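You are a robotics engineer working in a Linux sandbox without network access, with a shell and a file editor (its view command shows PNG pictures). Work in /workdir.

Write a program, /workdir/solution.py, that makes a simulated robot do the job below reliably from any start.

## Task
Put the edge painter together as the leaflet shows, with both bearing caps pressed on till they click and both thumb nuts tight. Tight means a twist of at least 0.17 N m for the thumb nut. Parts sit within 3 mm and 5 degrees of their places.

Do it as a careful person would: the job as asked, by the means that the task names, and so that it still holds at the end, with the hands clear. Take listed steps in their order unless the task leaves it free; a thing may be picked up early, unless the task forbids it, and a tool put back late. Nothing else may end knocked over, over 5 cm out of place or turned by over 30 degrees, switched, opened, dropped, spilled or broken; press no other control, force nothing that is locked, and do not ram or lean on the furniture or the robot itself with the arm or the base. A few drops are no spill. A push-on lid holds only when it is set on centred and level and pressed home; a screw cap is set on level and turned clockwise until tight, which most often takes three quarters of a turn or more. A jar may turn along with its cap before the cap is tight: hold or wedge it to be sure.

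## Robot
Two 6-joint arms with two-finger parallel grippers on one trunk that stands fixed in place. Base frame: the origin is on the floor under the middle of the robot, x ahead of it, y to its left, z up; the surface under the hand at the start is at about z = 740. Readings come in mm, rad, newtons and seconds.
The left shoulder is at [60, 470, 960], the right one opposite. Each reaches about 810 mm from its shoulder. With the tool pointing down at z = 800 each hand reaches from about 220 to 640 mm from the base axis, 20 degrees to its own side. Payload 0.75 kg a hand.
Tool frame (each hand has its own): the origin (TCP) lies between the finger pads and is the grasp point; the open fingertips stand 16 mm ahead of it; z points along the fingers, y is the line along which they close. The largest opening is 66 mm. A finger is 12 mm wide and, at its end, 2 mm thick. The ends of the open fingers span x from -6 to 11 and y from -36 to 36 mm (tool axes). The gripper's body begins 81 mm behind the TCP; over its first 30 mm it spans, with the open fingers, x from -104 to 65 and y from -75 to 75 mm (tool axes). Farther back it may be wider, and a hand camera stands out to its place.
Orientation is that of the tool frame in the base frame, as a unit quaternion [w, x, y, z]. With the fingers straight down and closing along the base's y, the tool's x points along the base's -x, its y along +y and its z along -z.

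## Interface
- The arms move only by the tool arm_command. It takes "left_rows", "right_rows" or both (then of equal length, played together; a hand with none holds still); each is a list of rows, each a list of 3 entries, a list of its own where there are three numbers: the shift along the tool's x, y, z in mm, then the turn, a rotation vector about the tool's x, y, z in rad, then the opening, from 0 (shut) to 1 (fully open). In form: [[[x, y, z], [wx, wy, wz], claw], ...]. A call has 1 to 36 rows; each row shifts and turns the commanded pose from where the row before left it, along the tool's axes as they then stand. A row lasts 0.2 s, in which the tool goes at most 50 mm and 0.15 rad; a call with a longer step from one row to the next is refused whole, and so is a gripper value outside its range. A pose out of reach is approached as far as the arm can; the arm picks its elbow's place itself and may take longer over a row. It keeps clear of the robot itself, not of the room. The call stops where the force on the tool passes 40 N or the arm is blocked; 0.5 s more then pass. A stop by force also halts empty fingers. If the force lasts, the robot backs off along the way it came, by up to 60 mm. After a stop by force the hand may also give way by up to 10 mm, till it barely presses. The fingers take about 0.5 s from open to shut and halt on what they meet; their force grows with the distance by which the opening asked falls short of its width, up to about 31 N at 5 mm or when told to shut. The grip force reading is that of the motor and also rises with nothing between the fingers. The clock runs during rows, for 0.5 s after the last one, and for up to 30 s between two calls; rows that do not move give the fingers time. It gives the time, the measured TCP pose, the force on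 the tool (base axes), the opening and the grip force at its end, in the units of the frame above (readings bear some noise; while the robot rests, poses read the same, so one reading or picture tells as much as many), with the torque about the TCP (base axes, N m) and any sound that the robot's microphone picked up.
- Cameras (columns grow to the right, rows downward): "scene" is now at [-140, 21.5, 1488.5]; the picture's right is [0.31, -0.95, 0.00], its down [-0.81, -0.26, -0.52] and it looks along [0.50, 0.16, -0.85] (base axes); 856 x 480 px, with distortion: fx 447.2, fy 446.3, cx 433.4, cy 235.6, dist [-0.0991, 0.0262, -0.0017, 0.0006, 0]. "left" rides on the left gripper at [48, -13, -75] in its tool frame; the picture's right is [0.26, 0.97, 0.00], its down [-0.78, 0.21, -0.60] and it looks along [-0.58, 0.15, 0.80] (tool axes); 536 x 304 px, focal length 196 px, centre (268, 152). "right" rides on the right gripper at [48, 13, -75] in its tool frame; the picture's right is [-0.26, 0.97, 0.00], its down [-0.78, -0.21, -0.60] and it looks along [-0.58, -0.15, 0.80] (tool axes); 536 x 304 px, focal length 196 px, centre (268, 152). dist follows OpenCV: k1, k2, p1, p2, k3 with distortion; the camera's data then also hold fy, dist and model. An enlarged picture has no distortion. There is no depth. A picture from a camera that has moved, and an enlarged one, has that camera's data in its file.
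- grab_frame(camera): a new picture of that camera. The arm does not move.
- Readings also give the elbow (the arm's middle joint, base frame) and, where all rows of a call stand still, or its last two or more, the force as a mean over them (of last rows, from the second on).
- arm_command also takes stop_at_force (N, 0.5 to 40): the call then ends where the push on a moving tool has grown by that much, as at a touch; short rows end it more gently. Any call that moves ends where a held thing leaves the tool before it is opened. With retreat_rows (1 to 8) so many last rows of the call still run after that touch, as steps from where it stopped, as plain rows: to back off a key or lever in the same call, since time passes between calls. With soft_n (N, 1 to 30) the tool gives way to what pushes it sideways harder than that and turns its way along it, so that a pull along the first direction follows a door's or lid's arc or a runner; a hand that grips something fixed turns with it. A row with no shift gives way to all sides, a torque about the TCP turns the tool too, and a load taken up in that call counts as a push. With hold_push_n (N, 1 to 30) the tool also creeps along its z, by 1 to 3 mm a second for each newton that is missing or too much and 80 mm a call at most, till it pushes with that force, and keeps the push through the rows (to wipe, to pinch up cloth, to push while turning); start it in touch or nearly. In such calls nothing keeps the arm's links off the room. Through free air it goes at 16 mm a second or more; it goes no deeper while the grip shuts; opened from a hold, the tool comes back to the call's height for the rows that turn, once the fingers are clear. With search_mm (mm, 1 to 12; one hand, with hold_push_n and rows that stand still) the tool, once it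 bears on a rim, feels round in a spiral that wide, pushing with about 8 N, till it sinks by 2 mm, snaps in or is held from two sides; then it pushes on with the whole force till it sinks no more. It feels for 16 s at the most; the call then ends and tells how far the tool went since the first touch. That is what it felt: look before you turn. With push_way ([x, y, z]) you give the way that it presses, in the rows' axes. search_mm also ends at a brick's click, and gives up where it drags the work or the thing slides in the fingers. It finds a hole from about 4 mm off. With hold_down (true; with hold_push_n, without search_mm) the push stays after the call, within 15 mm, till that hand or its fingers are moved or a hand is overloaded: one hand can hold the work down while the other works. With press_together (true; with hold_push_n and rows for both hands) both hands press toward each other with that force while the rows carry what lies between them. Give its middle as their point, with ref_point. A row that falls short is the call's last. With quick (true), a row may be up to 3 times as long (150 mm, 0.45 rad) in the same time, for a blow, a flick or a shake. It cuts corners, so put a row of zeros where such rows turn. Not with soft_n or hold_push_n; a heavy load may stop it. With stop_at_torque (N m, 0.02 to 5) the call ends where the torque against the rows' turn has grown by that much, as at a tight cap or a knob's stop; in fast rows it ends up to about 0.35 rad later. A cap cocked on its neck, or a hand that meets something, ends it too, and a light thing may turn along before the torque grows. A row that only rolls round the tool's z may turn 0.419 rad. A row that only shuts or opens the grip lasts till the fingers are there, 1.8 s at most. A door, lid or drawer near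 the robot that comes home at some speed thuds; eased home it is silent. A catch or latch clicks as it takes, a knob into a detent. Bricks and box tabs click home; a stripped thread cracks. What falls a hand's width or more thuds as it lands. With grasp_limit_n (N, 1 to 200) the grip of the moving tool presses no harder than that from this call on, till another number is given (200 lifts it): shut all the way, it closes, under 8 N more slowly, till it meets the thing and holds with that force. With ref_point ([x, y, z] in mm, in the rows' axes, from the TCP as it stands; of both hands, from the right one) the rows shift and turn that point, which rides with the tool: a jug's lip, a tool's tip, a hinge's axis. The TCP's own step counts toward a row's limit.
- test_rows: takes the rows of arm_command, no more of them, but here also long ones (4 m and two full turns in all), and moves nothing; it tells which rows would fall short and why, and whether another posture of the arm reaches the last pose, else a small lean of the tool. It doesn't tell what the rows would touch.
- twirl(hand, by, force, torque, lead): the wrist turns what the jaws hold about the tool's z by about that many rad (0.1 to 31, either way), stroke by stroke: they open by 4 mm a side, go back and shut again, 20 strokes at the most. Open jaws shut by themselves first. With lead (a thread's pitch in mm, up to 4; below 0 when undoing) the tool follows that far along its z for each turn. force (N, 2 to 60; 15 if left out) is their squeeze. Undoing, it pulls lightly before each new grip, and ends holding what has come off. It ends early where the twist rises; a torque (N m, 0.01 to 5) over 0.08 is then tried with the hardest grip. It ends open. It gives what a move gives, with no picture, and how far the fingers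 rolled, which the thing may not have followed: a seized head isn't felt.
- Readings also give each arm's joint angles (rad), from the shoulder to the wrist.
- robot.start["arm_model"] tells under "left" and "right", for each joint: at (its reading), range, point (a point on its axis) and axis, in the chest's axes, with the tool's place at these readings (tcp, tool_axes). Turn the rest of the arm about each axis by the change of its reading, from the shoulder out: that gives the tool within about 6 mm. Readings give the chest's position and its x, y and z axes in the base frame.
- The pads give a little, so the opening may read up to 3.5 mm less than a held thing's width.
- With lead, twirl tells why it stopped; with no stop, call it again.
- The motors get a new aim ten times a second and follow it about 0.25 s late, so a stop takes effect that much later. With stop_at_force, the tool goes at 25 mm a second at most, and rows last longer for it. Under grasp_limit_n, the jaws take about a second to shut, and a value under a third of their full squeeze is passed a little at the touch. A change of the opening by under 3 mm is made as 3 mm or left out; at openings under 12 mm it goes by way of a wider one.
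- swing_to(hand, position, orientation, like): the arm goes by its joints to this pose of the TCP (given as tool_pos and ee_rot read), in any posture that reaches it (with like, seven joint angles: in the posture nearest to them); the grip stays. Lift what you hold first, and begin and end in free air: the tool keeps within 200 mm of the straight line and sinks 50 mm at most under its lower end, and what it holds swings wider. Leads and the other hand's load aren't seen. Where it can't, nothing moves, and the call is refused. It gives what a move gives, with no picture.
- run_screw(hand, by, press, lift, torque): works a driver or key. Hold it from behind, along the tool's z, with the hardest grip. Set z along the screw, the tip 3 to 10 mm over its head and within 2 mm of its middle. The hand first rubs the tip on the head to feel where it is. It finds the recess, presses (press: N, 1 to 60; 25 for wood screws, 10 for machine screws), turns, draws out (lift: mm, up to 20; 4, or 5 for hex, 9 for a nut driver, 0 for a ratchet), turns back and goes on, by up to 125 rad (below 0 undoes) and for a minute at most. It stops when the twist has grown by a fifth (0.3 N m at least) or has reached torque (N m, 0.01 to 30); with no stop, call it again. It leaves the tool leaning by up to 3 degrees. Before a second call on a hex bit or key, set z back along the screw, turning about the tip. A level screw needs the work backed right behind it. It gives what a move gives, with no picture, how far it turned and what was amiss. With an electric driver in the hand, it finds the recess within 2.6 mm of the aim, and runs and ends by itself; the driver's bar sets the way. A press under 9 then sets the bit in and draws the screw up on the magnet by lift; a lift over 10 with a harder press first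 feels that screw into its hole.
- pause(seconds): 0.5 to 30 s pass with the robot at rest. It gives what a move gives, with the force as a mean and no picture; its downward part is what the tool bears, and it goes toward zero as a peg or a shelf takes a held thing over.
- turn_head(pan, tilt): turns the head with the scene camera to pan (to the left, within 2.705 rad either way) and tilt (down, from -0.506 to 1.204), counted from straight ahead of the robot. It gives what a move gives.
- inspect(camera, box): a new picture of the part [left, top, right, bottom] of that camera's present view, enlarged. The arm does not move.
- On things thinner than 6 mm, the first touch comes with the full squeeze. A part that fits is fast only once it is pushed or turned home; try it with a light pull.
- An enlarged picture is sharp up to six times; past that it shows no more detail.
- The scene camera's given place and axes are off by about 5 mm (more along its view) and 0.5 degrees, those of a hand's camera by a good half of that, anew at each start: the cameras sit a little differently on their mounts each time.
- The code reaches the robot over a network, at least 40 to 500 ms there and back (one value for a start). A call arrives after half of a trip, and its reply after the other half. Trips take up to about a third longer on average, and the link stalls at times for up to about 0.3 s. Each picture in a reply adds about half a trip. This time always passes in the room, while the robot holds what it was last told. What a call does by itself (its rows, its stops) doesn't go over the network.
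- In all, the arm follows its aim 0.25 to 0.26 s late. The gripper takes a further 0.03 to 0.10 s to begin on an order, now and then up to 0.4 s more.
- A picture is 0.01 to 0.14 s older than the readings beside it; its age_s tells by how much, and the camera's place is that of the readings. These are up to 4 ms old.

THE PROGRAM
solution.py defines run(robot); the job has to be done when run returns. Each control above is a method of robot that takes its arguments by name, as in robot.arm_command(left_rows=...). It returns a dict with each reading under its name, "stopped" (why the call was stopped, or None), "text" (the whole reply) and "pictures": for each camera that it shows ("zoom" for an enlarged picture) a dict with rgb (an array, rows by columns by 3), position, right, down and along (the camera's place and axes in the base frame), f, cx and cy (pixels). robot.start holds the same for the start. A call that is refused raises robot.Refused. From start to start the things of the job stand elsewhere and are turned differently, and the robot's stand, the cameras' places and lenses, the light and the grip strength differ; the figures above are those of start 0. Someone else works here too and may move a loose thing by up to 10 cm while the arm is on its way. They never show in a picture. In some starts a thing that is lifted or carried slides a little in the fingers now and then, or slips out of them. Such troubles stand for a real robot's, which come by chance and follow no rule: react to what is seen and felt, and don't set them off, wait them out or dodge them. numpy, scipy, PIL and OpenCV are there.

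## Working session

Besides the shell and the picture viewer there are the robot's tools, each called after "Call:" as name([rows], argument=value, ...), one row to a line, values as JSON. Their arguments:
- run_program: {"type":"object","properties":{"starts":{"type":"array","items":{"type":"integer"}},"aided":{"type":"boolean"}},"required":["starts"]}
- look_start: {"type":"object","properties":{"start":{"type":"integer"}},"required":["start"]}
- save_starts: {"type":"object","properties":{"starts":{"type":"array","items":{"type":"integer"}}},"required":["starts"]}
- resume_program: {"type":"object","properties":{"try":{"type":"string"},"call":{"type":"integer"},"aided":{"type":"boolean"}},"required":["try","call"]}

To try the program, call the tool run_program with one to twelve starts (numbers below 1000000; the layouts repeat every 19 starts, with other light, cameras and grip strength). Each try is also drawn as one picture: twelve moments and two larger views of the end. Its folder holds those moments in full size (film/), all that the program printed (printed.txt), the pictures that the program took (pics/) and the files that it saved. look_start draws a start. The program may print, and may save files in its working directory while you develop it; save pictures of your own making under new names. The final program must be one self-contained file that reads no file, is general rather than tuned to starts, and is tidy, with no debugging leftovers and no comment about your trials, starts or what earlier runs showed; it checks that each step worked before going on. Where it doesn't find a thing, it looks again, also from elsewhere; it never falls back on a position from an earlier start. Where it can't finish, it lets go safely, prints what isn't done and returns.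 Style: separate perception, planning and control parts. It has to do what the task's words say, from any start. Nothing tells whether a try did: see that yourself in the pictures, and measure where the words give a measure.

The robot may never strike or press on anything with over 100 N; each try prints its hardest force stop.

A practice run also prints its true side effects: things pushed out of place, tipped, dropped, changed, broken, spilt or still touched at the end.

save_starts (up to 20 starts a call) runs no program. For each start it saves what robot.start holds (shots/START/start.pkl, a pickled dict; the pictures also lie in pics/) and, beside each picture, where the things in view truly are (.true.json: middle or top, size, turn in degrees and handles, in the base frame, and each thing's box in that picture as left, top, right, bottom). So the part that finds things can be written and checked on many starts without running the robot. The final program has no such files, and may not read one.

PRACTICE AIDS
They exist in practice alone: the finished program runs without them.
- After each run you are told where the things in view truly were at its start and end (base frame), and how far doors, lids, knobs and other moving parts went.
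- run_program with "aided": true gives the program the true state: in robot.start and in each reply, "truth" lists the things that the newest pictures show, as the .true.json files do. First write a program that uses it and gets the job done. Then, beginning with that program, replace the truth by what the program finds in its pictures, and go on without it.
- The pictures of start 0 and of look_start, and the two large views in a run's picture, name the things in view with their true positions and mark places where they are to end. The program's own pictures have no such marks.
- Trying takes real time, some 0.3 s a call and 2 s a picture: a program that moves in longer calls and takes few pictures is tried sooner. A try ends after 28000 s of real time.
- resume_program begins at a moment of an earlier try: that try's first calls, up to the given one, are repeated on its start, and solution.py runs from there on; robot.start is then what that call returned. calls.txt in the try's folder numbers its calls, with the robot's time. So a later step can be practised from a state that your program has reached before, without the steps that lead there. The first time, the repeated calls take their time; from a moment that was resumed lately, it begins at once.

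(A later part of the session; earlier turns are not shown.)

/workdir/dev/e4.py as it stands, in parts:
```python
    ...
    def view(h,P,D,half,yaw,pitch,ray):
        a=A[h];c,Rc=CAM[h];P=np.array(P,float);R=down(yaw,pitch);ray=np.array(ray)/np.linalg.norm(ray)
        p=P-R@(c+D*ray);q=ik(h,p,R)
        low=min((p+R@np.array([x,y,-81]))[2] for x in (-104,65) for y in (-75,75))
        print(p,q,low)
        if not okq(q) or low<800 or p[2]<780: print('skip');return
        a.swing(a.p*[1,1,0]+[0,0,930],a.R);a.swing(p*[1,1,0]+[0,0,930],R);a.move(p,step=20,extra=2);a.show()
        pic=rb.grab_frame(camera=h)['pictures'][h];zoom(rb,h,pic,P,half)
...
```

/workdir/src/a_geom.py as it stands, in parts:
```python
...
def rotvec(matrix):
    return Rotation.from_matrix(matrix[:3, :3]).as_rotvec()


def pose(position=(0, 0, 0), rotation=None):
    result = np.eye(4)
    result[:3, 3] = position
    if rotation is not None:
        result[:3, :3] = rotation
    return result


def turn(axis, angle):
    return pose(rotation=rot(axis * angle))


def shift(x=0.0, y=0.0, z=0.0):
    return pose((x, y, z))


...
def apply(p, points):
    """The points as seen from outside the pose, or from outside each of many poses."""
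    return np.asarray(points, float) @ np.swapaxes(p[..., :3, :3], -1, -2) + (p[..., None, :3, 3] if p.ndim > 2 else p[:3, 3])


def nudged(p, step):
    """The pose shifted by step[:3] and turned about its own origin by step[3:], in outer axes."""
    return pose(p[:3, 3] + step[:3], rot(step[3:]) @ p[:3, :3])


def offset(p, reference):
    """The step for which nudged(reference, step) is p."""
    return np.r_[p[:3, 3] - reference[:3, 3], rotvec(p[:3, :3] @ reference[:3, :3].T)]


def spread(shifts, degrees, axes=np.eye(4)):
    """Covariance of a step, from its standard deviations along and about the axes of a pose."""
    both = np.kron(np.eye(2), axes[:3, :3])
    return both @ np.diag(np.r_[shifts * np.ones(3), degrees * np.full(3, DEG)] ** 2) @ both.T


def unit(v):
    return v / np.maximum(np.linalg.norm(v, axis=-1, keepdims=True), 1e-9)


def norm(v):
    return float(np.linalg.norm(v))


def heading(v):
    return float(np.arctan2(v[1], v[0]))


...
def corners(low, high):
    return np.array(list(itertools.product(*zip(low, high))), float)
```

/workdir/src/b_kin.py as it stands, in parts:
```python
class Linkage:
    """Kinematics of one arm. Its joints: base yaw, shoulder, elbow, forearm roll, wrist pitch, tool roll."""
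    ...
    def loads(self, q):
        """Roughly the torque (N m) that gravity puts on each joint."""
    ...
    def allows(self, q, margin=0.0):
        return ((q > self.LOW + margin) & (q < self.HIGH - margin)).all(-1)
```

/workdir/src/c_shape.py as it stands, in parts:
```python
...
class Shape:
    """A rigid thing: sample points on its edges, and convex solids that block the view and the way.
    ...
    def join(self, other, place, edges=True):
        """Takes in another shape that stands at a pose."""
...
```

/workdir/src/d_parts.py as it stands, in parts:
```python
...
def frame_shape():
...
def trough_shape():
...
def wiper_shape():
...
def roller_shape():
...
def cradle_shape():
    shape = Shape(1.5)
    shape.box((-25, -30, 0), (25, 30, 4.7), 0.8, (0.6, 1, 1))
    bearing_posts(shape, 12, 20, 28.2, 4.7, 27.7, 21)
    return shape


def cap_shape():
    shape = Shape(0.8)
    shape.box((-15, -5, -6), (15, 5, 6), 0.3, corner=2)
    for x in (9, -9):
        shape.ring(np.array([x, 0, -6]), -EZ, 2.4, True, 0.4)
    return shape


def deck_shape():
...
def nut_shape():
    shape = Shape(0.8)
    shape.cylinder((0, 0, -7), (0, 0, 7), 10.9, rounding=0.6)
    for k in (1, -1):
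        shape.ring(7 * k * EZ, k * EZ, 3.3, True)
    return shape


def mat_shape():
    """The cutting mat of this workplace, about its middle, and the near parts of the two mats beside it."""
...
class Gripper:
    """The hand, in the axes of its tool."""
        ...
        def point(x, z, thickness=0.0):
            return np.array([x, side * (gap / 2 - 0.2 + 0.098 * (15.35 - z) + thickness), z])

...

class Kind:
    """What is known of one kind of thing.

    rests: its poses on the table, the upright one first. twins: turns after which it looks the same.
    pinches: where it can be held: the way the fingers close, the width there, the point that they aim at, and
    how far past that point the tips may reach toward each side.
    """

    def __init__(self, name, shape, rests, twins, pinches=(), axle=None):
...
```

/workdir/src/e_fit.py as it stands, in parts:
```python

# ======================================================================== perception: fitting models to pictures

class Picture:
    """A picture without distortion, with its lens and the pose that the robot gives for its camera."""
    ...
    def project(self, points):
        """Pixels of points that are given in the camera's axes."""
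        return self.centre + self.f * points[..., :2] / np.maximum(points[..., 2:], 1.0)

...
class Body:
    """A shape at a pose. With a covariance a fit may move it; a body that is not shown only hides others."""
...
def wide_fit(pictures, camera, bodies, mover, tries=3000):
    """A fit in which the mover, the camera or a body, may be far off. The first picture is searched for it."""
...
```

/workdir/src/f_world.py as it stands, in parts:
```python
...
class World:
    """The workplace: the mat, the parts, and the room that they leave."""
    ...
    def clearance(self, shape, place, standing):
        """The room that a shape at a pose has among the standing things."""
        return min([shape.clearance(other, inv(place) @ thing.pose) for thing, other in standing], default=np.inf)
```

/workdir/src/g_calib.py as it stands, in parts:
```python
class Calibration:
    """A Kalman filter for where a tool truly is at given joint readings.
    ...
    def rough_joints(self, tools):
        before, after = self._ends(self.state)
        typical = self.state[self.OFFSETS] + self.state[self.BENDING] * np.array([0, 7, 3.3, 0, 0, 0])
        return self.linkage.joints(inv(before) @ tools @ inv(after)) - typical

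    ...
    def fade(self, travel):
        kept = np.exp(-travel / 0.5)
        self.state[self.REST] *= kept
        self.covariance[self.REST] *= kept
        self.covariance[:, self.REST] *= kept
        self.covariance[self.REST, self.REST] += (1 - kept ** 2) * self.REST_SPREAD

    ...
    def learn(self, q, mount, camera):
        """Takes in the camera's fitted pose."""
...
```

```bash
cd /workdir; cat > src/h_sight.py <<'EOF'


def zoom_box(picture, points, most):
    """A box of the picture's own proportions round points that are given in the camera's axes."""
    pixels = picture.project(points).clip(0, picture.size)
    low, high = pixels.min(0), pixels.max(0)
    size = picture.size * np.clip(((high - low) / picture.size).max(), 1 / most, 0.6)
    corner = ((low + high - size) / 2).clip(0, picture.size - size)
    return [int(v) for v in (*corner, *(corner + size))]


class Sight:
    """Looks through the hand cameras. Each look corrects the arm's calibration and the poses of the things in view."""
    FOUND = 0.42

    def __init__(self, robot, world):
        self.robot, self.world = robot, world

    def _shoot(self, arm, focus):
        """A whole picture and an enlarged one of the focus, points in the tool's axes."""
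        whole = Picture(self.robot.grab_frame(camera=arm.hand)["pictures"][arm.hand])
        arm.note_camera(whole.camera)
        box = zoom_box(whole, apply(inv(arm.mount), focus), 4)
        zoom = Picture(self.robot.inspect(camera=arm.hand, box=box)["pictures"]["zoom"])
        zoom.drift = inv(whole.camera) @ zoom.camera
        return [whole, zoom]

    def find_mount(self, arm):
        """Refines the camera's place on the hand from the edges of the fingers."""
        pictures = self._shoot(arm, corners((-5, -arm.gap / 2 - 6, -5), (12, arm.gap / 2 + 6, 20)))
        camera, fingers = Body(None, arm.mount, arm.mount_covariance), Body(Gripper.shape(arm.gap), np.eye(4))
        wide_fit(pictures, camera, [fingers], camera, 1000)
        if fingers.support > self.FOUND:
            arm.mount, arm.mount_covariance = camera.pose, camera.covariance
        return fingers.support > self.FOUND

    def look(self, arm, focus):
        """Looks at the focus, points in the room. Tells whether the view made sense."""
        pictures = self._shoot(arm, apply(inv(arm.tool()), focus))
        hand = Shape(1).join(Gripper.shape(arm.gap), inv(arm.mount), False)
        if arm.held:
            hand.join(arm.held.kind.shape, inv(arm.mount) @ arm.hold, False)
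        camera = Body(hand, *arm.calibration.camera(arm.q, arm.mount))
        standing = self.world.standing()
        bodies = [Body(MAT, self.world.mat)] + [Body(shape, t.pose, t.covariance) for t, shape in standing]
        if np.trace(camera.covariance[3:, 3:]) > (0.8 * DEG) ** 2:
            wide_fit(pictures, camera, bodies, camera)
        else:
            fit(pictures, camera, bodies)
        if camera.support < self.FOUND or camera.count < 100:
            return False
        arm.calibration.learn(arm.q, arm.mount, camera)
        for (thing, _), body in zip(standing, bodies[1:]):
            thing.seen = body.count >= 20 and body.support > self.FOUND
            if thing.seen:
                thing.put(body.pose, body.covariance + spread((0.2, 0.2, 0.03), (0.03, 0.03, 0.15)))
        self.last = pictures, camera, bodies
        return True

    def measure(self, arm, shape, place, covariance, wide=False, in_hand=False):
        """Fits one more shape to the last look, and gives its body."""
        pictures, camera, bodies = self.last
        body = Body(shape, place, covariance)
        others = [Body(b.shape, b.pose, shown=False) for b in bodies]
        fixed = Body(Shape(1).join(Gripper.shape(arm.gap), inv(arm.mount), False) if in_hand else camera.shape, camera.pose)
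        if wide:
            wide_fit(pictures[::-1], fixed, [body] + others, body, 2000)
        else:
            fit(pictures[::-1], fixed, [body] + others, (3.0, 1.8, 1.1))
        return body
EOF
cat > src/j_plan.py <<'EOF'


# ======================================================================== planning

class Move:
    """One transfer of a thing: which arm takes it with which grip, and the pose where it is put."""

    def __init__(self, arm, grip, width, goal, final):
        self.arm, self.grip, self.width, self.goal, self.final = arm, grip, width, goal, final
        self.wide = min(width + 12, Gripper.WIDEST)
        self.narrow = min(width + 5, Gripper.WIDEST)


def strain(q):
    """How badly postures suit fine work: a stretched elbow, a straight wrist, joints near their ends."""
    return (((1.2 - q[..., 2]) / 0.3).clip(0) ** 2 + ((0.7 - q[..., 4]) / 0.3).clip(0) ** 2 + ((q[..., 4] - 1.9) / 0.2).clip(0) ** 2
            + ((np.abs(q[..., 3]) - 0.7) / 0.5).clip(0) ** 2 + ((np.abs(q[..., 5]) - 2.5) / 0.4).clip(0) ** 2)


class Planner:
    """Finds the cheapest chain of transfers that brings a thing to one of its goals, by way of free spots on the mat."""
    TRANSFER, STEEPEST = 6.0, 53 * DEG
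    PROBES = np.vstack([corners((-104, -75, -120), (65, 75, -81)), corners((-24, -50, -53), (25, 50, -37))])

    def __init__(self, world, arms):
        self.world, self.arms = world, arms

    def _costs(self, kind, places):
        """The cost of holding the thing at each place with each arm and grip; infinite where that can't be."""
        tools = np.asarray(places)[:, None] @ kind.grips
        lean = np.arccos((-tools[..., 2, 2]).clip(-1, 1))
        possible = (lean < self.STEEPEST) & (np.abs(tools[..., 2, 1]) < 0.2)
        possible[possible] = self.world.room(apply(tools[possible], self.PROBES)).min(1) > 4
        costs = np.full((len(places), len(self.arms), len(kind.grips)), np.inf)
        for k, arm in enumerate(self.arms):
            q = arm.calibration.rough_joints(tools[possible])
            raised = arm.calibration.rough_joints(shift(z=60) @ tools[possible])
            good = arm.linkage.allows(q, 0.04) & arm.linkage.allows(raised)
            costs[:, k][possible] = np.where(good, strain(q) + (lean[possible] / (22 * DEG)) ** 2, np.inf)
        return costs + kind.dislikes

    def _has_room(self, kind, place, grip, gap, standing, least):
        """Whether the open hand can come to the thing and leave it."""
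        hand = Gripper.shape(gap)
        for back in (0, 20, 45):
            tool = place @ grip @ shift(z=-back)
            if (self.world.room(apply(tool, hand.skin)).min() < 0.8 or self.world.clearance(hand, tool, standing) < least
                    or hand.clearance(kind.shape, inv(tool) @ place) < 0.5):
                return False
        return True

    def free_spots(self, thing, radius):
        """Points on the own mat that keep the radius from all other things."""
        spots = apply(self.world.mat, [(x, y, 0) for x in range(-175, 130, 35) for y in range(-210, 211, 35)])
        spots = spots[spots[:, 0] > 235 + thing.kind.radius / 2]
        for other, shape in self.world.standing(thing):
            outline = apply(other.pose, shape.skin[::3])[:, :2]
            spots = spots[np.linalg.norm(spots[:, None, :2] - outline, axis=2).min(1) > radius]
        return spots

    def _stages(self, thing):
        """Poses in which the thing may be put down on its way."""
        spots = self.free_spots(thing, thing.kind.radius + 35)
        if len(spots) < 5:
            spots = self.free_spots(thing, thing.kind.radius + 10)
        return [pose(spot, rot(EZ * yaw)) @ rest for spot in spots[::1 + len(spots) // 40] for rest in thing.kind.stages
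                for yaw in np.arange(8) * np.pi / 4]

    def next_move(self, thing, goals, prices, exact=1.0):
        """The first transfer toward the goals, each of which has its price. exact weighs the posture at the goal."""
        kind, standing = thing.kind, self.world.standing(thing)
        stages = self._stages(thing)
        places = [thing.pose] + list(goals) + stages
        costs = self._costs(kind, places)
        last = slice(1, 1 + len(goals))
        costs[last] = costs[last] * exact + (kind.misfits if exact > 1 else 0)
        checked = set()
        for _ in range(400):
            worth, steps = np.r_[np.inf, prices, np.full(len(stages), np.inf)], []
            for _ in range(3):
                onward = costs + worth[:, None, None]
                steps.append(onward.argmin(0))
                held = onward.min(0) + self.TRANSFER
                worth[last.stop:] = (costs[last.stop:] + held).min((1, 2))
            if not np.isfinite((costs[0] + held).min()):
                return None
            node, chain = 0, []
            onward = costs + worth[:, None, None]
            held, target = onward.min(0), onward.argmin(0)
            while not 0 < node < last.stop and len(chain) < 8:
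                arm, grip = np.unravel_index((costs[node] + held).argmin(), held.shape)
                chain += [(node, arm, grip), (target[arm, grip], arm, grip)]
                node = target[arm, grip]
            for index, (node, arm, grip) in enumerate(chain):
                move = Move(self.arms[arm], kind.grips[grip], kind.widths[grip], places[node], 0 < node < last.stop)
                if (node, grip, index % 2) in checked:
                    continue
                if not self._has_room(kind, places[node], move.grip, move.narrow if index % 2 else move.wide, standing, 0.5 if move.final else 2.0):
                    costs[node, :, grip] = np.inf
                    break
                checked.add((node, grip, index % 2))
            else:
                node, arm, grip = chain[1]
                return Move(self.arms[arm], kind.grips[grip], kind.widths[grip], places[node], 0 < node < last.stop)
        return None

    def sites(self):
        """Poses for the frame with room round it, and the price of building there."""
        world = self.world
        sites = [world.frame.pose] + [pose(spot, rot(EZ * yaw)) for spot in self.free_spots(world.frame, 55) for yaw in np.arange(12) * np.pi / 6]
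        sites = np.array(sites)
        prices = np.zeros(len(sites))
        for thing, shape in world.standing(world.frame):
            outline = apply(np.linalg.inv(sites) @ thing.pose, shape.skin[::3])
            gap = np.linalg.norm((np.abs(outline[..., :2]) - (80, 42)).clip(0), axis=2).min(1)
            prices += np.where(gap < 10, np.inf, ((45 - gap) / 10).clip(0) ** 2)
        prices[0] = min(prices[0], 100)
        prices[1:] += np.where(world.room(apply(sites[1:], corners((-95, -55, 30), (95, 55, 30)))).min(1) < 20, np.inf, 0)
        for thing in world.things:
            if thing.kind in SEATS:
                seats = sites[:, None] @ np.array(SEATS[thing.kind])
                options = []
                for arm in self.arms:
                    far = norm((thing.pose[:3, 3] - arm.linkage.shoulder)[:2]) > 590
                    q = arm.calibration.rough_joints(seats @ pose(8 * EZ, OVERTURNED[:3, :3]))
                    q[..., 5] = 0
                    options.append(np.where(arm.linkage.allows(q, 0.1), 2 * strain(q), np.inf) + far * (30 if thing.kind is ROLLER else self.TRANSFER))
                prices += np.min(options, 0).mean(1)
        best = np.argsort(prices)[:150]
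        best = best[np.isfinite(prices[best])]
        return sites[best], prices[best]
EOF
cat > src/k_arm.py <<'EOF'


# ======================================================================== control

class Trouble(Exception):
    """A step did not work."""


class Arm:
    """One arm. Poses that it is given or tells are true ones, as far as its calibration knows.

    Each joint trails its command by a play that depends on the way it last moved. The arm learns these lags, and
    commands a joint that is to stay put to the middle of its play.
    """
    STIFFNESS = np.array([250.0, 250.0, 250.0, 40.0, 40.0, 40.0])
    SCATTER = np.array([0.8, 0.0, 3.0, 2.5, 2.8, 3.0]) * 1e-3

    def __init__(self, robot, world, hand):
        self.robot, self.world, self.hand = robot, world, hand
        self.linkage = Linkage(hand)
        self.calibration = Calibration(self.linkage)
        self.q, self.aim, self.claw = None, None, 1.0
        self.held, self.hold = None, None
        self.lags = np.zeros((2, 6))
        self._note(robot.start)
        self.given_mount = inv(self.linkage.tool(self.q)) @ Picture(robot.start["pictures"][hand]).camera
        self.mount, self.mount_covariance = self.given_mount, spread(3.5, 0.3)

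    def _note(self, reply):
        w, *xyz = reply[self.hand + "_ee_rot"]
        self._note_tool(pose(reply[self.hand + "_tool_pos"], Rotation.from_quat([*xyz, w]).as_matrix()))
        self.gap, self.reply = float(reply[self.hand + "_finger_gap"]), reply

    def _note_tool(self, tool):
        q = self.linkage.joints(tool)
        if self.q is not None:
            self.calibration.fade(norm(q - self.q))
        self.q = q

    def note_camera(self, camera):
        self._note_tool(camera @ inv(self.given_mount))

    def tool(self):
        return self.calibration.tool(self.q)

    def joints(self, tool):
        q = self.calibration.joints(tool)
        if not self.linkage.allows(q, -0.04):
            raise Trouble("the arm can't reach a pose")
        return q

    def _command(self, q, way):
        """The command that brings each joint to q if it moves forward (way 1), backward (-1) or not at all (0)."""
        load = self.linkage.loads(q)[1]
        lags = self.lags + 1e-3 * np.array([[-3.3, 1.3 * load - 4, -3.3, -2.8, -6, -5], [2.9, 4 * load + 13, 15, 4, 4, 3]])
        return q - (lags[0] * (1 + way) + lags[1] * (1 - way)) / 2

    def _learn(self, wanted, way):
        miss = (self.q - wanted).clip(-0.008, 0.008) * (0.4, 0.6, 0.4, 0.25, 0.25, 0.25)
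        self.lags = (self.lags + miss * np.array([way > 0.9, way < -0.9])).clip(-0.015, 0.015)

    def jump(self, q, way=np.zeros(6)):
        """Goes by the joints. This also makes the command known again after the robot has changed it."""
        command = self._command(q, way)
        aim = self.linkage.tool(command)
        x, y, z, w = Rotation.from_matrix(aim[:3, :3]).as_quat().tolist()
        self._note(self.robot.swing_to(hand=self.hand, position=aim[:3, 3].tolist(), orientation=[w, x, y, z],
                                       like=np.insert(command, 2, 0).tolist()))
        self.aim = aim

    def _send(self, commands, pace, rest=1, **options):
        """Plays rows that lead through the joint commands, with at most pace mm a row."""
        rows = []
        for command in commands:
            start, step = self.aim, offset(self.linkage.tool(command), self.aim)
            count = int(max(norm(step[:3]) / pace, norm(step[3:]) / 0.14)) + 1
            for k in range(count):
                following = nudged(start, step * (k + 1) / count)
                row = inv(self.aim) @ following
                rows.append([row[:3, 3].tolist(), rotvec(row).tolist(), self.claw])
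                self.aim = following
        rows += [[[0, 0, 0], [0, 0, 0], self.claw]] * rest
        for first in range(0, len(rows), 36):
            self._note(self.robot.arm_command(**{self.hand + "_rows": rows[first:first + 36]}, **options))
            if self.reply["stopped"]:
                self.jump(self.q)
                raise Trouble("the arm was stopped: " + str(self.reply["stopped"]))

    def _follow(self, path, pace, free=True):
        """Goes through joint readings."""
        steps = np.diff([self.q, *path], axis=0)
        ways = np.tanh(steps * len(path) / 0.003)
        commands = [self._command(q, way) for q, way in zip(path, ways)]
        if norm(offset(self.linkage.tool(self._command(self.q, ways[0])), self.aim)[:3]) > pace:
            self._send([self._command(self.q, 0.8 * ways[0])], 40, 0)
        self._send(commands, pace)
        if free:
            self._learn(path[-1], ways[-1])

    def _line(self, tool):
        start = self.tool()
        step = offset(tool, start)
        count = int(max(norm(step[:3]) / 15, norm(step[3:]) / 0.1)) + 1
        return [self.joints(nudged(start, step * (k + 1) / count)) for k in range(count)]

    def slide(self, tool, pace=18.0, free=True):
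        """Goes straight to a pose."""
        self._follow(self._line(tool), pace, free)

    def _lowest(self, tool):
        points = Gripper.shape(Gripper.WIDEST).skin
        if self.held:
            points = np.vstack([points, apply(self.hold, self.held.kind.shape.skin)])
        return apply(tool, points)[:, 2].min()

    def _raised(self, q, level):
        """The posture lifted till hand and load are above the level, and drawn in as far as that needs."""
        tool = self.calibration.tool(q)
        lift = max(level - self._lowest(tool), 0)
        inward = unit((self.linkage.shoulder - tool[:3, 3]) * (1, 1, 0))
        for pull in range(0, 100, 5):
            raised = self.calibration.joints(pose(lift * EZ + pull * inward) @ tool)
            if self.linkage.allows(raised, -0.04) and lift > 0:
                return raised
        return q

    def travel(self, tool):
        """Goes over all things to a pose."""
        level = self.world.TABLE + 85
        goal = self.joints(tool)
        first, last = self._raised(self.q, level), self._raised(goal, level)
        count = int(np.abs(last - first).max() / 0.12) + 1
        path = [self._raised(first + (last - first) * k / count, level) for k in range(count + 1)]
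        self._follow([q for q in path + [goal] if norm(q - self.q) > 1e-3] or [goal], 35.0 if self.held else 48.0)

    def _lowered(self, q, height):
        """The posture in which the shoulder alone has brought the tool to a height."""
        q = q.copy()
        for _ in range(2):
            q[1] += (height - self.calibration.tool(q)[2, 3]) / self.linkage.jacobian(q)[2, 1]
        return q

    def poise(self, tool, above, pace=12.0):
        """Goes to where the shoulder alone still has to lower the tool by some mm to reach the pose."""
        self.slide(self.calibration.tool(self._lowered(self.joints(tool), tool[2, 3] + above)), pace)

    def line_up(self, tool, size, tolerance):
        """Trims the other joints till lowering the shoulder would meet the pose; size is that of the thing in hand."""
        weights = np.diag([1, 1, 1, 12 + 0.2 * size, 12 + 0.2 * size, size])
        for attempt in range(13):
            landing = self._lowered(self.q, tool[2, 3])
            error = weights @ offset(tool @ shift(z=12), self.calibration.tool(landing) @ shift(z=12))
            if norm(error) < tolerance * (1 + 0.08 * attempt) or attempt == 12:
                return norm(error)
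            jacobian = weights @ self.linkage.jacobian(landing)
            reach = np.linalg.norm(jacobian - np.outer(jacobian[:, 1], jacobian[2] / jacobian[2, 1]), axis=0)
            options = []
            for used in list(itertools.product((0, 1), (1,), (0, 1), (0, 1), (0, 1), (0, 1)))[1:]:
                step = np.linalg.lstsq(jacobian * used, error, rcond=None)[0]
                options.append((norm(jacobian @ step - error) ** 2 + 0.4 * norm(self.SCATTER * reach * used) ** 2, step * used))
            step = min(options, key=lambda option: option[0])[1] * (1, 0, 1, 1, 1, 1)
            wanted, way = self.q + 0.85 * step, np.sign(step)
            self._send([self._command(wanted, way + (0, 0.25 * (-1) ** attempt, 0, 0, 0, 0))], 40, 0)
            self._learn(wanted, way)

    def lower(self, height, pace=5.0):
        """Lowers the tool with the shoulder alone."""
        way = np.array([0, 1.0, 0, 0, 0, 0])
        self._send([self._command(self.q, 0.8 * way)], 40, 0)
        self._send([self._command(self._lowered(self.q, height), way)], pace)

    def press(self, force, pace=5.0):
        """Bears down from a touch with about this force."""
        torques = self.linkage.jacobian(self.q)[2] * -1e-3 * force
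        self._send([self._command(self.q, np.tanh(torques / self.STIFFNESS / 0.003)) + torques / self.STIFFNESS], pace, 2)

    def relax(self):
        self._send([self._command(self.q, np.zeros(6))], 20, 0)

    def open_to(self, gap):
        self.claw = float(np.clip(gap / Gripper.WIDEST, 0, 1))
        self._send([], 1, 2)
EOF
python3 - <<'EOF'
s=open('/workdir/src/d_parts.py').read()
a=s.index('class Kind:')
s=s[:a]+'''class Pinch:
    """A way to hold a thing, from any side round the line along which the fingers close.

    The fingers aim at a point. reach tells how far past it their tips may go: toward the bottom and the other three
    sides in turn, or one figure for all sides. Only a pinch that fits can put the thing on its seat.
    """

    def __init__(self, close, width, point, reach, dislike=0.0, fits=True):
        self.close, self.width, self.point, self.reach, self.dislike, self.fits = close, width, point, reach, dislike, fits

    def grips(self):
        """Poses of the tool in the thing's axes."""
        bottom = -EZ if abs(self.close[2]) < 0.5 else -EX
        sides = [rot(self.close * k * np.pi / 2) @ bottom for k in range(4)]
        for step, close in itertools.product(range(48), (self.close, -self.close)):
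            ahead = rot(self.close * step * np.pi / 24) @ bottom
            axes = np.column_stack([np.cross(close, ahead), close, ahead])
            depth = self.reach if np.isscalar(self.reach) else min(
                (room - Gripper.TIP_HALF_WIDTH * abs(side @ axes[:, 0])) / (side @ ahead)
                for side, room in zip(sides, self.reach) if side @ ahead > 0.1)
            yield pose(self.point + depth * ahead - axes @ Gripper.TIP, axes)


class Kind:
    """What is known of one kind of thing.

    rests: its poses on the table; it may be put down in the first few, its stages. twins: turns after which it looks
    the same. axle: the axis about which it is round.
    """

    def __init__(self, name, shape, rests, pinches=(), stages=1, twins=(np.eye(4), turn(EZ, np.pi)), axle=None):
        self.name, self.shape, self.twins, self.axle = name, shape, twins, axle
        self.rests = [shift(z=-apply(r, shape.skin)[:, 2].min()) @ r for r in rests]
        self.stages = self.rests[:stages]
        self.radius = np.linalg.norm(shape.skin[:, :2], axis=1).max()
        self.grips, self.widths, self.dislikes, self.misfits = np.zeros((0, 4, 4)), np.zeros(0), np.zeros(0), np.zeros(0)
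        for pinch in pinches:
            for grip in pinch.grips():
                self.add_grip(grip, pinch)

    def add_grip(self, grip, pinch):
        self.grips, self.widths = np.concatenate([self.grips, [grip]]), np.r_[self.widths, pinch.width]
        self.dislikes, self.misfits = np.r_[self.dislikes, pinch.dislike], np.r_[self.misfits, 0 if pinch.fits else np.inf]


UPRIGHT, ON_SIDE, ON_END, OVERTURNED = np.eye(4), turn(EX, np.pi / 2), turn(EY, np.pi / 2), turn(EX, np.pi)
FRAME = Kind("frame", frame_shape(), [UPRIGHT], [
    Pinch(EY, 57, (0, 0, 30), (6, 8, 6, 8)), *(Pinch(EX, 30, (0, y, 32), (6, 4, 6, 4), 3.0) for y in (23.5, -23.5))])
TROUGH = Kind("trough", trough_shape(), [UPRIGHT, ON_SIDE, OVERTURNED], [
    Pinch(EX, 56, (0, 0, 12), (4, 10, 6, 10)), Pinch(EY, 36, (0, 0, 11), (6, 10, 6, 10), fits=False)], 2)
WIPER = Kind("wiper", wiper_shape(), [UPRIGHT, ON_END, ON_SIDE, OVERTURNED], [
    Pinch(EX, 17, (0, 0, 13), (5, 9, 6, 9)), Pinch(EY, 29, (0, 0, 15), (4, 5, 4, 5), 0.2)], 3)
ROLLER = Kind("roller", roller_shape(), [UPRIGHT], [
    Pinch(EY, 24, (0, 0, 0), -7.0), Pinch(EX, 32, (0, 0, 0), (6, 9, 6, 9), 3.0, False)], axle=EY)
CRADLE = Kind("cradle", cradle_shape(), [UPRIGHT])
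CAP = Kind("bearing cap", cap_shape(), [UPRIGHT, ON_SIDE, OVERTURNED], [
    Pinch(EX, 30, (0, 0, 0), (3.5, 2.8, 3.5, 2.8)), Pinch(EY, 10, (0, 0, 0), (3.5, 10, 3.5, 10), 0.5, False),
    Pinch(EZ, 12, (0, 0, 0), (10, 2.8, 10, 2.8), 0.5, False)], 2)
DECK = Kind("deck", deck_shape(), [UPRIGHT], [
    Pinch(EY, 34, (0, 0, 10), (0.5, 20, 4, 20)), *(Pinch(EY, 34, (x, 0, 9), (6, 10, 4, 10), 2.0, False) for x in (20, -20))])
NUT = Kind("thumb nut", nut_shape(), [UPRIGHT, ON_SIDE], [
    Pinch(rot(EZ * k * np.pi / 4) @ EY, 22, (0, 0, 0), (4, 7, 4, 7), 0.5, False) for k in range(4)], twins=(UPRIGHT, OVERTURNED), axle=EZ)
for eighth in range(8):
    NUT.add_grip(turn(EZ, eighth * np.pi / 4) @ OVERTURNED @ shift(z=4 - Gripper.TIP[2]), Pinch(EY, 22, (0, 0, 0), 4))
MAT = mat_shape()

SEATS = {TROUGH: [shift(z=12)], WIPER: [shift(26.5, 0, 25), shift(-26.5, 0, 25)], ROLLER: [shift(z=38.5)],
         CAP: [shift(0, 23.5, 51.5), shift(0, -23.5, 51.5)], DECK: [shift(z=50)], NUT: [shift(62, 28, 60), shift(-62, -28, 60)]}
'''
open('/workdir/src/d_parts.py','w').write(s)
EOF
cat > dev/truth.py <<'EOF'
import pickle,json,time,os,sys
np.set_printoptions(suppress=True,precision=2,linewidth=200)
NAMES={'edge painter frame':FRAME,'paint trough':TROUGH,'paint wiper':WIPER,'paint roller':ROLLER,'roller cradle':CRADLE,'guide deck':DECK,'bearing cap':CAP,'thumb nut':NUT}
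def truth_world(things,world=None,side=1):
    w=world or World()
    for t in things:
        if t['name']=='case lid': w.mat=shift(t['centre'][0]+5,t['centre'][1]+420,740)
        if t['name']=='oval turn lock': w.mat=shift(t['centre'][0],t['centre'][1]-325,740)
        if t['name'] in NAMES:
            k=NAMES[t['name']];th=next((x for x in w.things if x.kind is k and x.pose is None),None)
            if th is None: continue
            rest=k.rests[1] if k is CAP else shift(z=24) if k is ROLLER else k.rests[0]
            th.put(pose((*t['centre'][:2],740),rot(EZ*t['yaw']*DEG))@rest,spread((2,2,0.1),(0.1,0.1,2)))
    return w
EOF
cat > dev/t14.py <<'EOF'
class FakeRobot:
    def __init__(s,i): s.start=pickle.load(open(f'shots/{i}/start.pkl','rb'))
def describe(m,th):
    t=th.pose@m.grip;g=m.goal@m.grip;q=m.arm.calibration.joints(t);q2=m.arm.calibration.joints(g)
    return '%s w%d lean %d>%d q2 %.2f>%.2f%s'%(m.arm.hand[0],m.width,np.degrees(np.arccos(-t[2,2])),np.degrees(np.arccos(min(1,-g[2,2]))),q[2],q2[2],'!' if m.final else '')
for i in range(19):
    t0=time.time()
    w=truth_world(pickle.load(open(f'data/survey{19+i}.pkl','rb'))['truth']);r=FakeRobot(i)
    arms=[Arm(r,w,h) for h in ('left','right')];P=Planner(w,arms)
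    miss=[t.kind.name for t in w.things if t.pose is None]
    sites,prices=P.sites();m=P.next_move(w.frame,sites,prices)
    if m is None: print(i,'no frame move',len(sites));continue
    print(i,miss,'mat',w.mat[:2,3],'frame',w.frame.pose[:2,3],describe(m,w.frame),m.goal[:2,3],round(np.degrees(heading(m.goal[:,0]))),'best price %.1f'%prices[0])
    w.frame.pose=m.goal
    for th in [w.trough,w.wiper,w.roller,*w.caps,w.deck,*w.nuts]:
        if th.pose is None: continue
        out=[]
        for k in range(5):
            free=[s for s in SEATS[th.kind] if not any(o.seat is not None and o.kind is th.kind and norm((o.seat-s)[:3,3])<5 for o in w.things)]
            tw=[t@turn(th.kind.axle,a) for t in th.kind.twins for a in (np.arange(-6,7)*np.pi/24 if th.kind is ROLLER else np.arange(8)*np.pi/4)] if th.kind.axle is not None else th.kind.twins
            goals=[w.frame.pose@s@t for s in free for t in tw]
            m=P.next_move(th,goals,np.zeros(len(goals)),3.0)
            if m is None: out.append('NONE');break
            out.append(describe(m,th));th.pose=m.goal
            if m.final: th.seat=inv(w.frame.pose)@m.goal;break
        if len(out)>1 or out[0]=='NONE' or 'lean 0>0' not in out[0]: print('    ',th.kind.name,' | '.join(out))
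    print('    time %.1f'%(time.time()-t0))
EOF
cat > t.sh <<'EOF'
#!/bin/bash
cat src/[a-k]_*.py dev/truth.py "$@" > /tmp/run_$$.py; python3 /tmp/run_$$.py $ARGS
EOF
chmod +x t.sh; ./t.sh dev/t14.py
```

```text
Traceback (most recent call last):
  File "/tmp/run_2691.py", line 1255, in <module>
    sites,prices=P.sites();m=P.next_move(w.frame,sites,prices)
                 ~~~~~~~^^
  File "/tmp/run_2691.py", line 1027, in sites
    sites = [world.frame.pose] + [pose(spot, rot(EZ * yaw)) for spot in self.free_spots(world.frame, 55) for yaw in np.arange(12) * np.pi / 6]
                                                                        ~~~~~~~~~~~~~~~^^^^^^^^^^^^^^^^^
  File "/tmp/run_2691.py", line 971, in free_spots
    spots = apply(self.world.mat, [(x, y, 0) for x in range(-175, 130, 35) for y in range(-210, 211, 35)])
  File "/tmp/run_2691.py", line 50, in apply
    return np.asarray(points, float) @ np.swapaxes(p[..., :3, :3], -1, -2) + (p[..., None, :3, 3] if p.ndim > 2 else p[:3, 3])
                                                   ~^^^^^^^^^^^^^
TypeError: 'NoneType' object is not subscriptable
```

```bash
cd /workdir; python3 - <<'EOF'
import pickle,json
for i in range(19):
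    T=pickle.load(open(f'data/survey{19+i}.pkl','rb'))['truth']
    print(i,[(t['name'][:14],t['centre'][:2]) for t in T if t['name'] not in('edge painter frame','paint trough','paint roller','paint wiper','guide deck','bearing cap','thumb nut','roller cradle')],sum(t['name'] in('edge painter frame','paint trough','paint roller','paint wiper','guide deck','bearing cap','thumb nut','roller cradle') for t in T))
EOF
```

```text
0 [('rivet cap', [320.0, 471.0]), ('knurled handle', [320.0, 410.0]), ('strap keeper', [385.0, 475.0]), ('rivet cap', [320.0, 523.0]), ('rivet cap', [265.0, 471.0]), ('long divider', [336.0, -590.0]), ('knurled handle', [265.0, 410.0])] 9
1 [('long divider', [336.0, -540.0]), ('short divider', [304.0, -540.0]), ('knurled handle', [320.0, 460.0]), ('short divider', [272.0, -540.0]), ('rivet cap', [320.0, 521.0]), ('knurled handle', [265.0, 460.0]), ('short divider', [240.0, -540.0])] 9
2 [('rivet cap', [365.0, 473.0]), ('rivet cap', [365.0, 421.0]), ('rivet cap', [365.0, 525.0]), ('rivet cap', [420.0, 473.0]), ('rivet cap', [420.0, 421.0]), ('rivet cap', [420.0, 525.0]), ('knurled handle', [365.0, 360.0])] 9
3 [('rivet cap', [320.0, 471.0]), ('knurled handle', [320.0, 410.0]), ('strap keeper', [385.0, 475.0]), ('rivet cap', [320.0, 523.0]), ('rivet cap', [265.0, 471.0]), ('long divider', [336.0, -590.0]), ('short divider', [304.0, -590.0])] 9
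4 [('case lid', [390.0, -500.0]), ('rivet cap', [320.0, 425.0]), ('rivet cap', [265.0, 425.0]), ('strap keeper', [385.0, 405.0]), ('rivet cap', [320.0, 373.0]), ('rivet cap', [265.0, 373.0]), ('rolled handle', [250.0, 620.0])] 9
5 [('case lid', [390.0, -400.0]), ('rivet cap', [320.0, 473.0]), ('rivet cap', [320.0, 421.0]), ('rivet cap', [320.0, 525.0]), ('strap keeper', [385.0, 505.0]), ('strap keeper', [385.0, 425.0]), ('rivet cap', [265.0, 473.0])] 9
6 [('case lid', [390.0, -400.0]), ('rivet cap', [320.0, 473.0]), ('rivet cap', [320.0, 421.0]), ('rivet cap', [320.0, 525.0]), ('strap keeper', [385.0, 505.0]), ('strap keeper', [385.0, 425.0]), ('rivet cap', [265.0, 473.0])] 9
7 [('case lid', [390.0, -400.0]), ('rivet cap', [320.0, 473.0]), ('rivet cap', [320.0, 421.0]), ('rivet cap', [320.0, 525.0]), ('strap keeper', [385.0, 505.0]), ('rivet cap', [265.0, 473.0]), ('strap keeper', [385.0, 425.0])] 9
8 [('rivet cap', [320.0, 471.0]), ('knurled handle', [320.0, 410.0]), ('strap keeper', [385.0, 475.0]), ('rivet cap', [320.0, 523.0]), ('rivet cap', [265.0, 471.0]), ('long divider', [336.0, -590.0]), ('knurled handle', [265.0, 410.0])] 9
9 [('rivet cap', [365.0, 473.0]), ('rivet cap', [365.0, 421.0]), ('rivet cap', [365.0, 525.0]), ('rivet cap', [420.0, 473.0]), ('rivet cap', [420.0, 421.0]), ('rivet cap', [420.0, 525.0]), ('knurled handle', [365.0, 360.0])] 9
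10 [('rivet cap', [315.0, 473.0]), ('rivet cap', [370.0, 473.0]), ('rivet cap', [315.0, 421.0]), ('rivet cap', [370.0, 421.0]), ('rivet cap', [315.0, 525.0]), ('rivet cap', [370.0, 525.0]), ('case lid', [440.0, -400.0])] 9
11 [('rivet cap', [315.0, 471.0]), ('rivet cap', [370.0, 471.0]), ('knurled handle', [315.0, 410.0]), ('knurled handle', [370.0, 410.0]), ('rivet cap', [315.0, 523.0]), ('rivet cap', [370.0, 523.0]), ('short divider', [322.0, -590.0])] 9
12 [('rivet cap', [320.0, 471.0]), ('knurled handle', [320.0, 410.0]), ('strap keeper', [385.0, 475.0]), ('rivet cap', [320.0, 523.0]), ('long divider', [336.0, -590.0]), ('short divider', [304.0, -590.0]), ('rivet cap', [265.0, 471.0])] 9
13 [('rivet cap', [315.0, 471.0]), ('rivet cap', [370.0, 471.0]), ('knurled handle', [315.0, 410.0]), ('knurled handle', [370.0, 410.0]), ('short divider', [322.0, -590.0]), ('rivet cap', [315.0, 523.0]), ('short divider', [354.0, -590.0])] 9
14 [('rivet cap', [315.0, 473.0]), ('rivet cap', [370.0, 473.0]), ('rivet cap', [315.0, 421.0]), ('rivet cap', [370.0, 421.0]), ('rivet cap', [315.0, 525.0]), ('rivet cap', [370.0, 525.0]), ('case lid', [440.0, -400.0])] 9
15 [('rivet cap', [365.0, 473.0]), ('rivet cap', [365.0, 421.0]), ('rivet cap', [365.0, 525.0]), ('rivet cap', [420.0, 473.0]), ('rivet cap', [420.0, 421.0]), ('rivet cap', [420.0, 525.0]), ('knurled handle', [365.0, 360.0])] 9
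16 [('long divider', [336.0, -540.0]), ('short divider', [304.0, -540.0]), ('knurled handle', [320.0, 460.0]), ('short divider', [272.0, -540.0]), ('knurled handle', [265.0, 460.0]), ('rivet cap', [320.0, 521.0]), ('short divider', [240.0, -540.0])] 9
17 [('short divider', [340.0, -540.0]), ('short divider', [372.0, -540.0]), ('knurled handle', [365.0, 460.0]), ('short divider', [404.0, -540.0]), ('rivet cap', [365.0, 521.0]), ('knurled handle', [420.0, 460.0]), ('long divider', [436.0, -540.0])] 9
18 [('rivet cap', [315.0, 473.0]), ('rivet cap', [370.0, 473.0]), ('rivet cap', [315.0, 421.0]), ('rivet cap', [315.0, 525.0]), ('rivet cap', [370.0, 421.0]), ('rivet cap', [370.0, 525.0]), ('case lid', [440.0, -400.0])] 9
```

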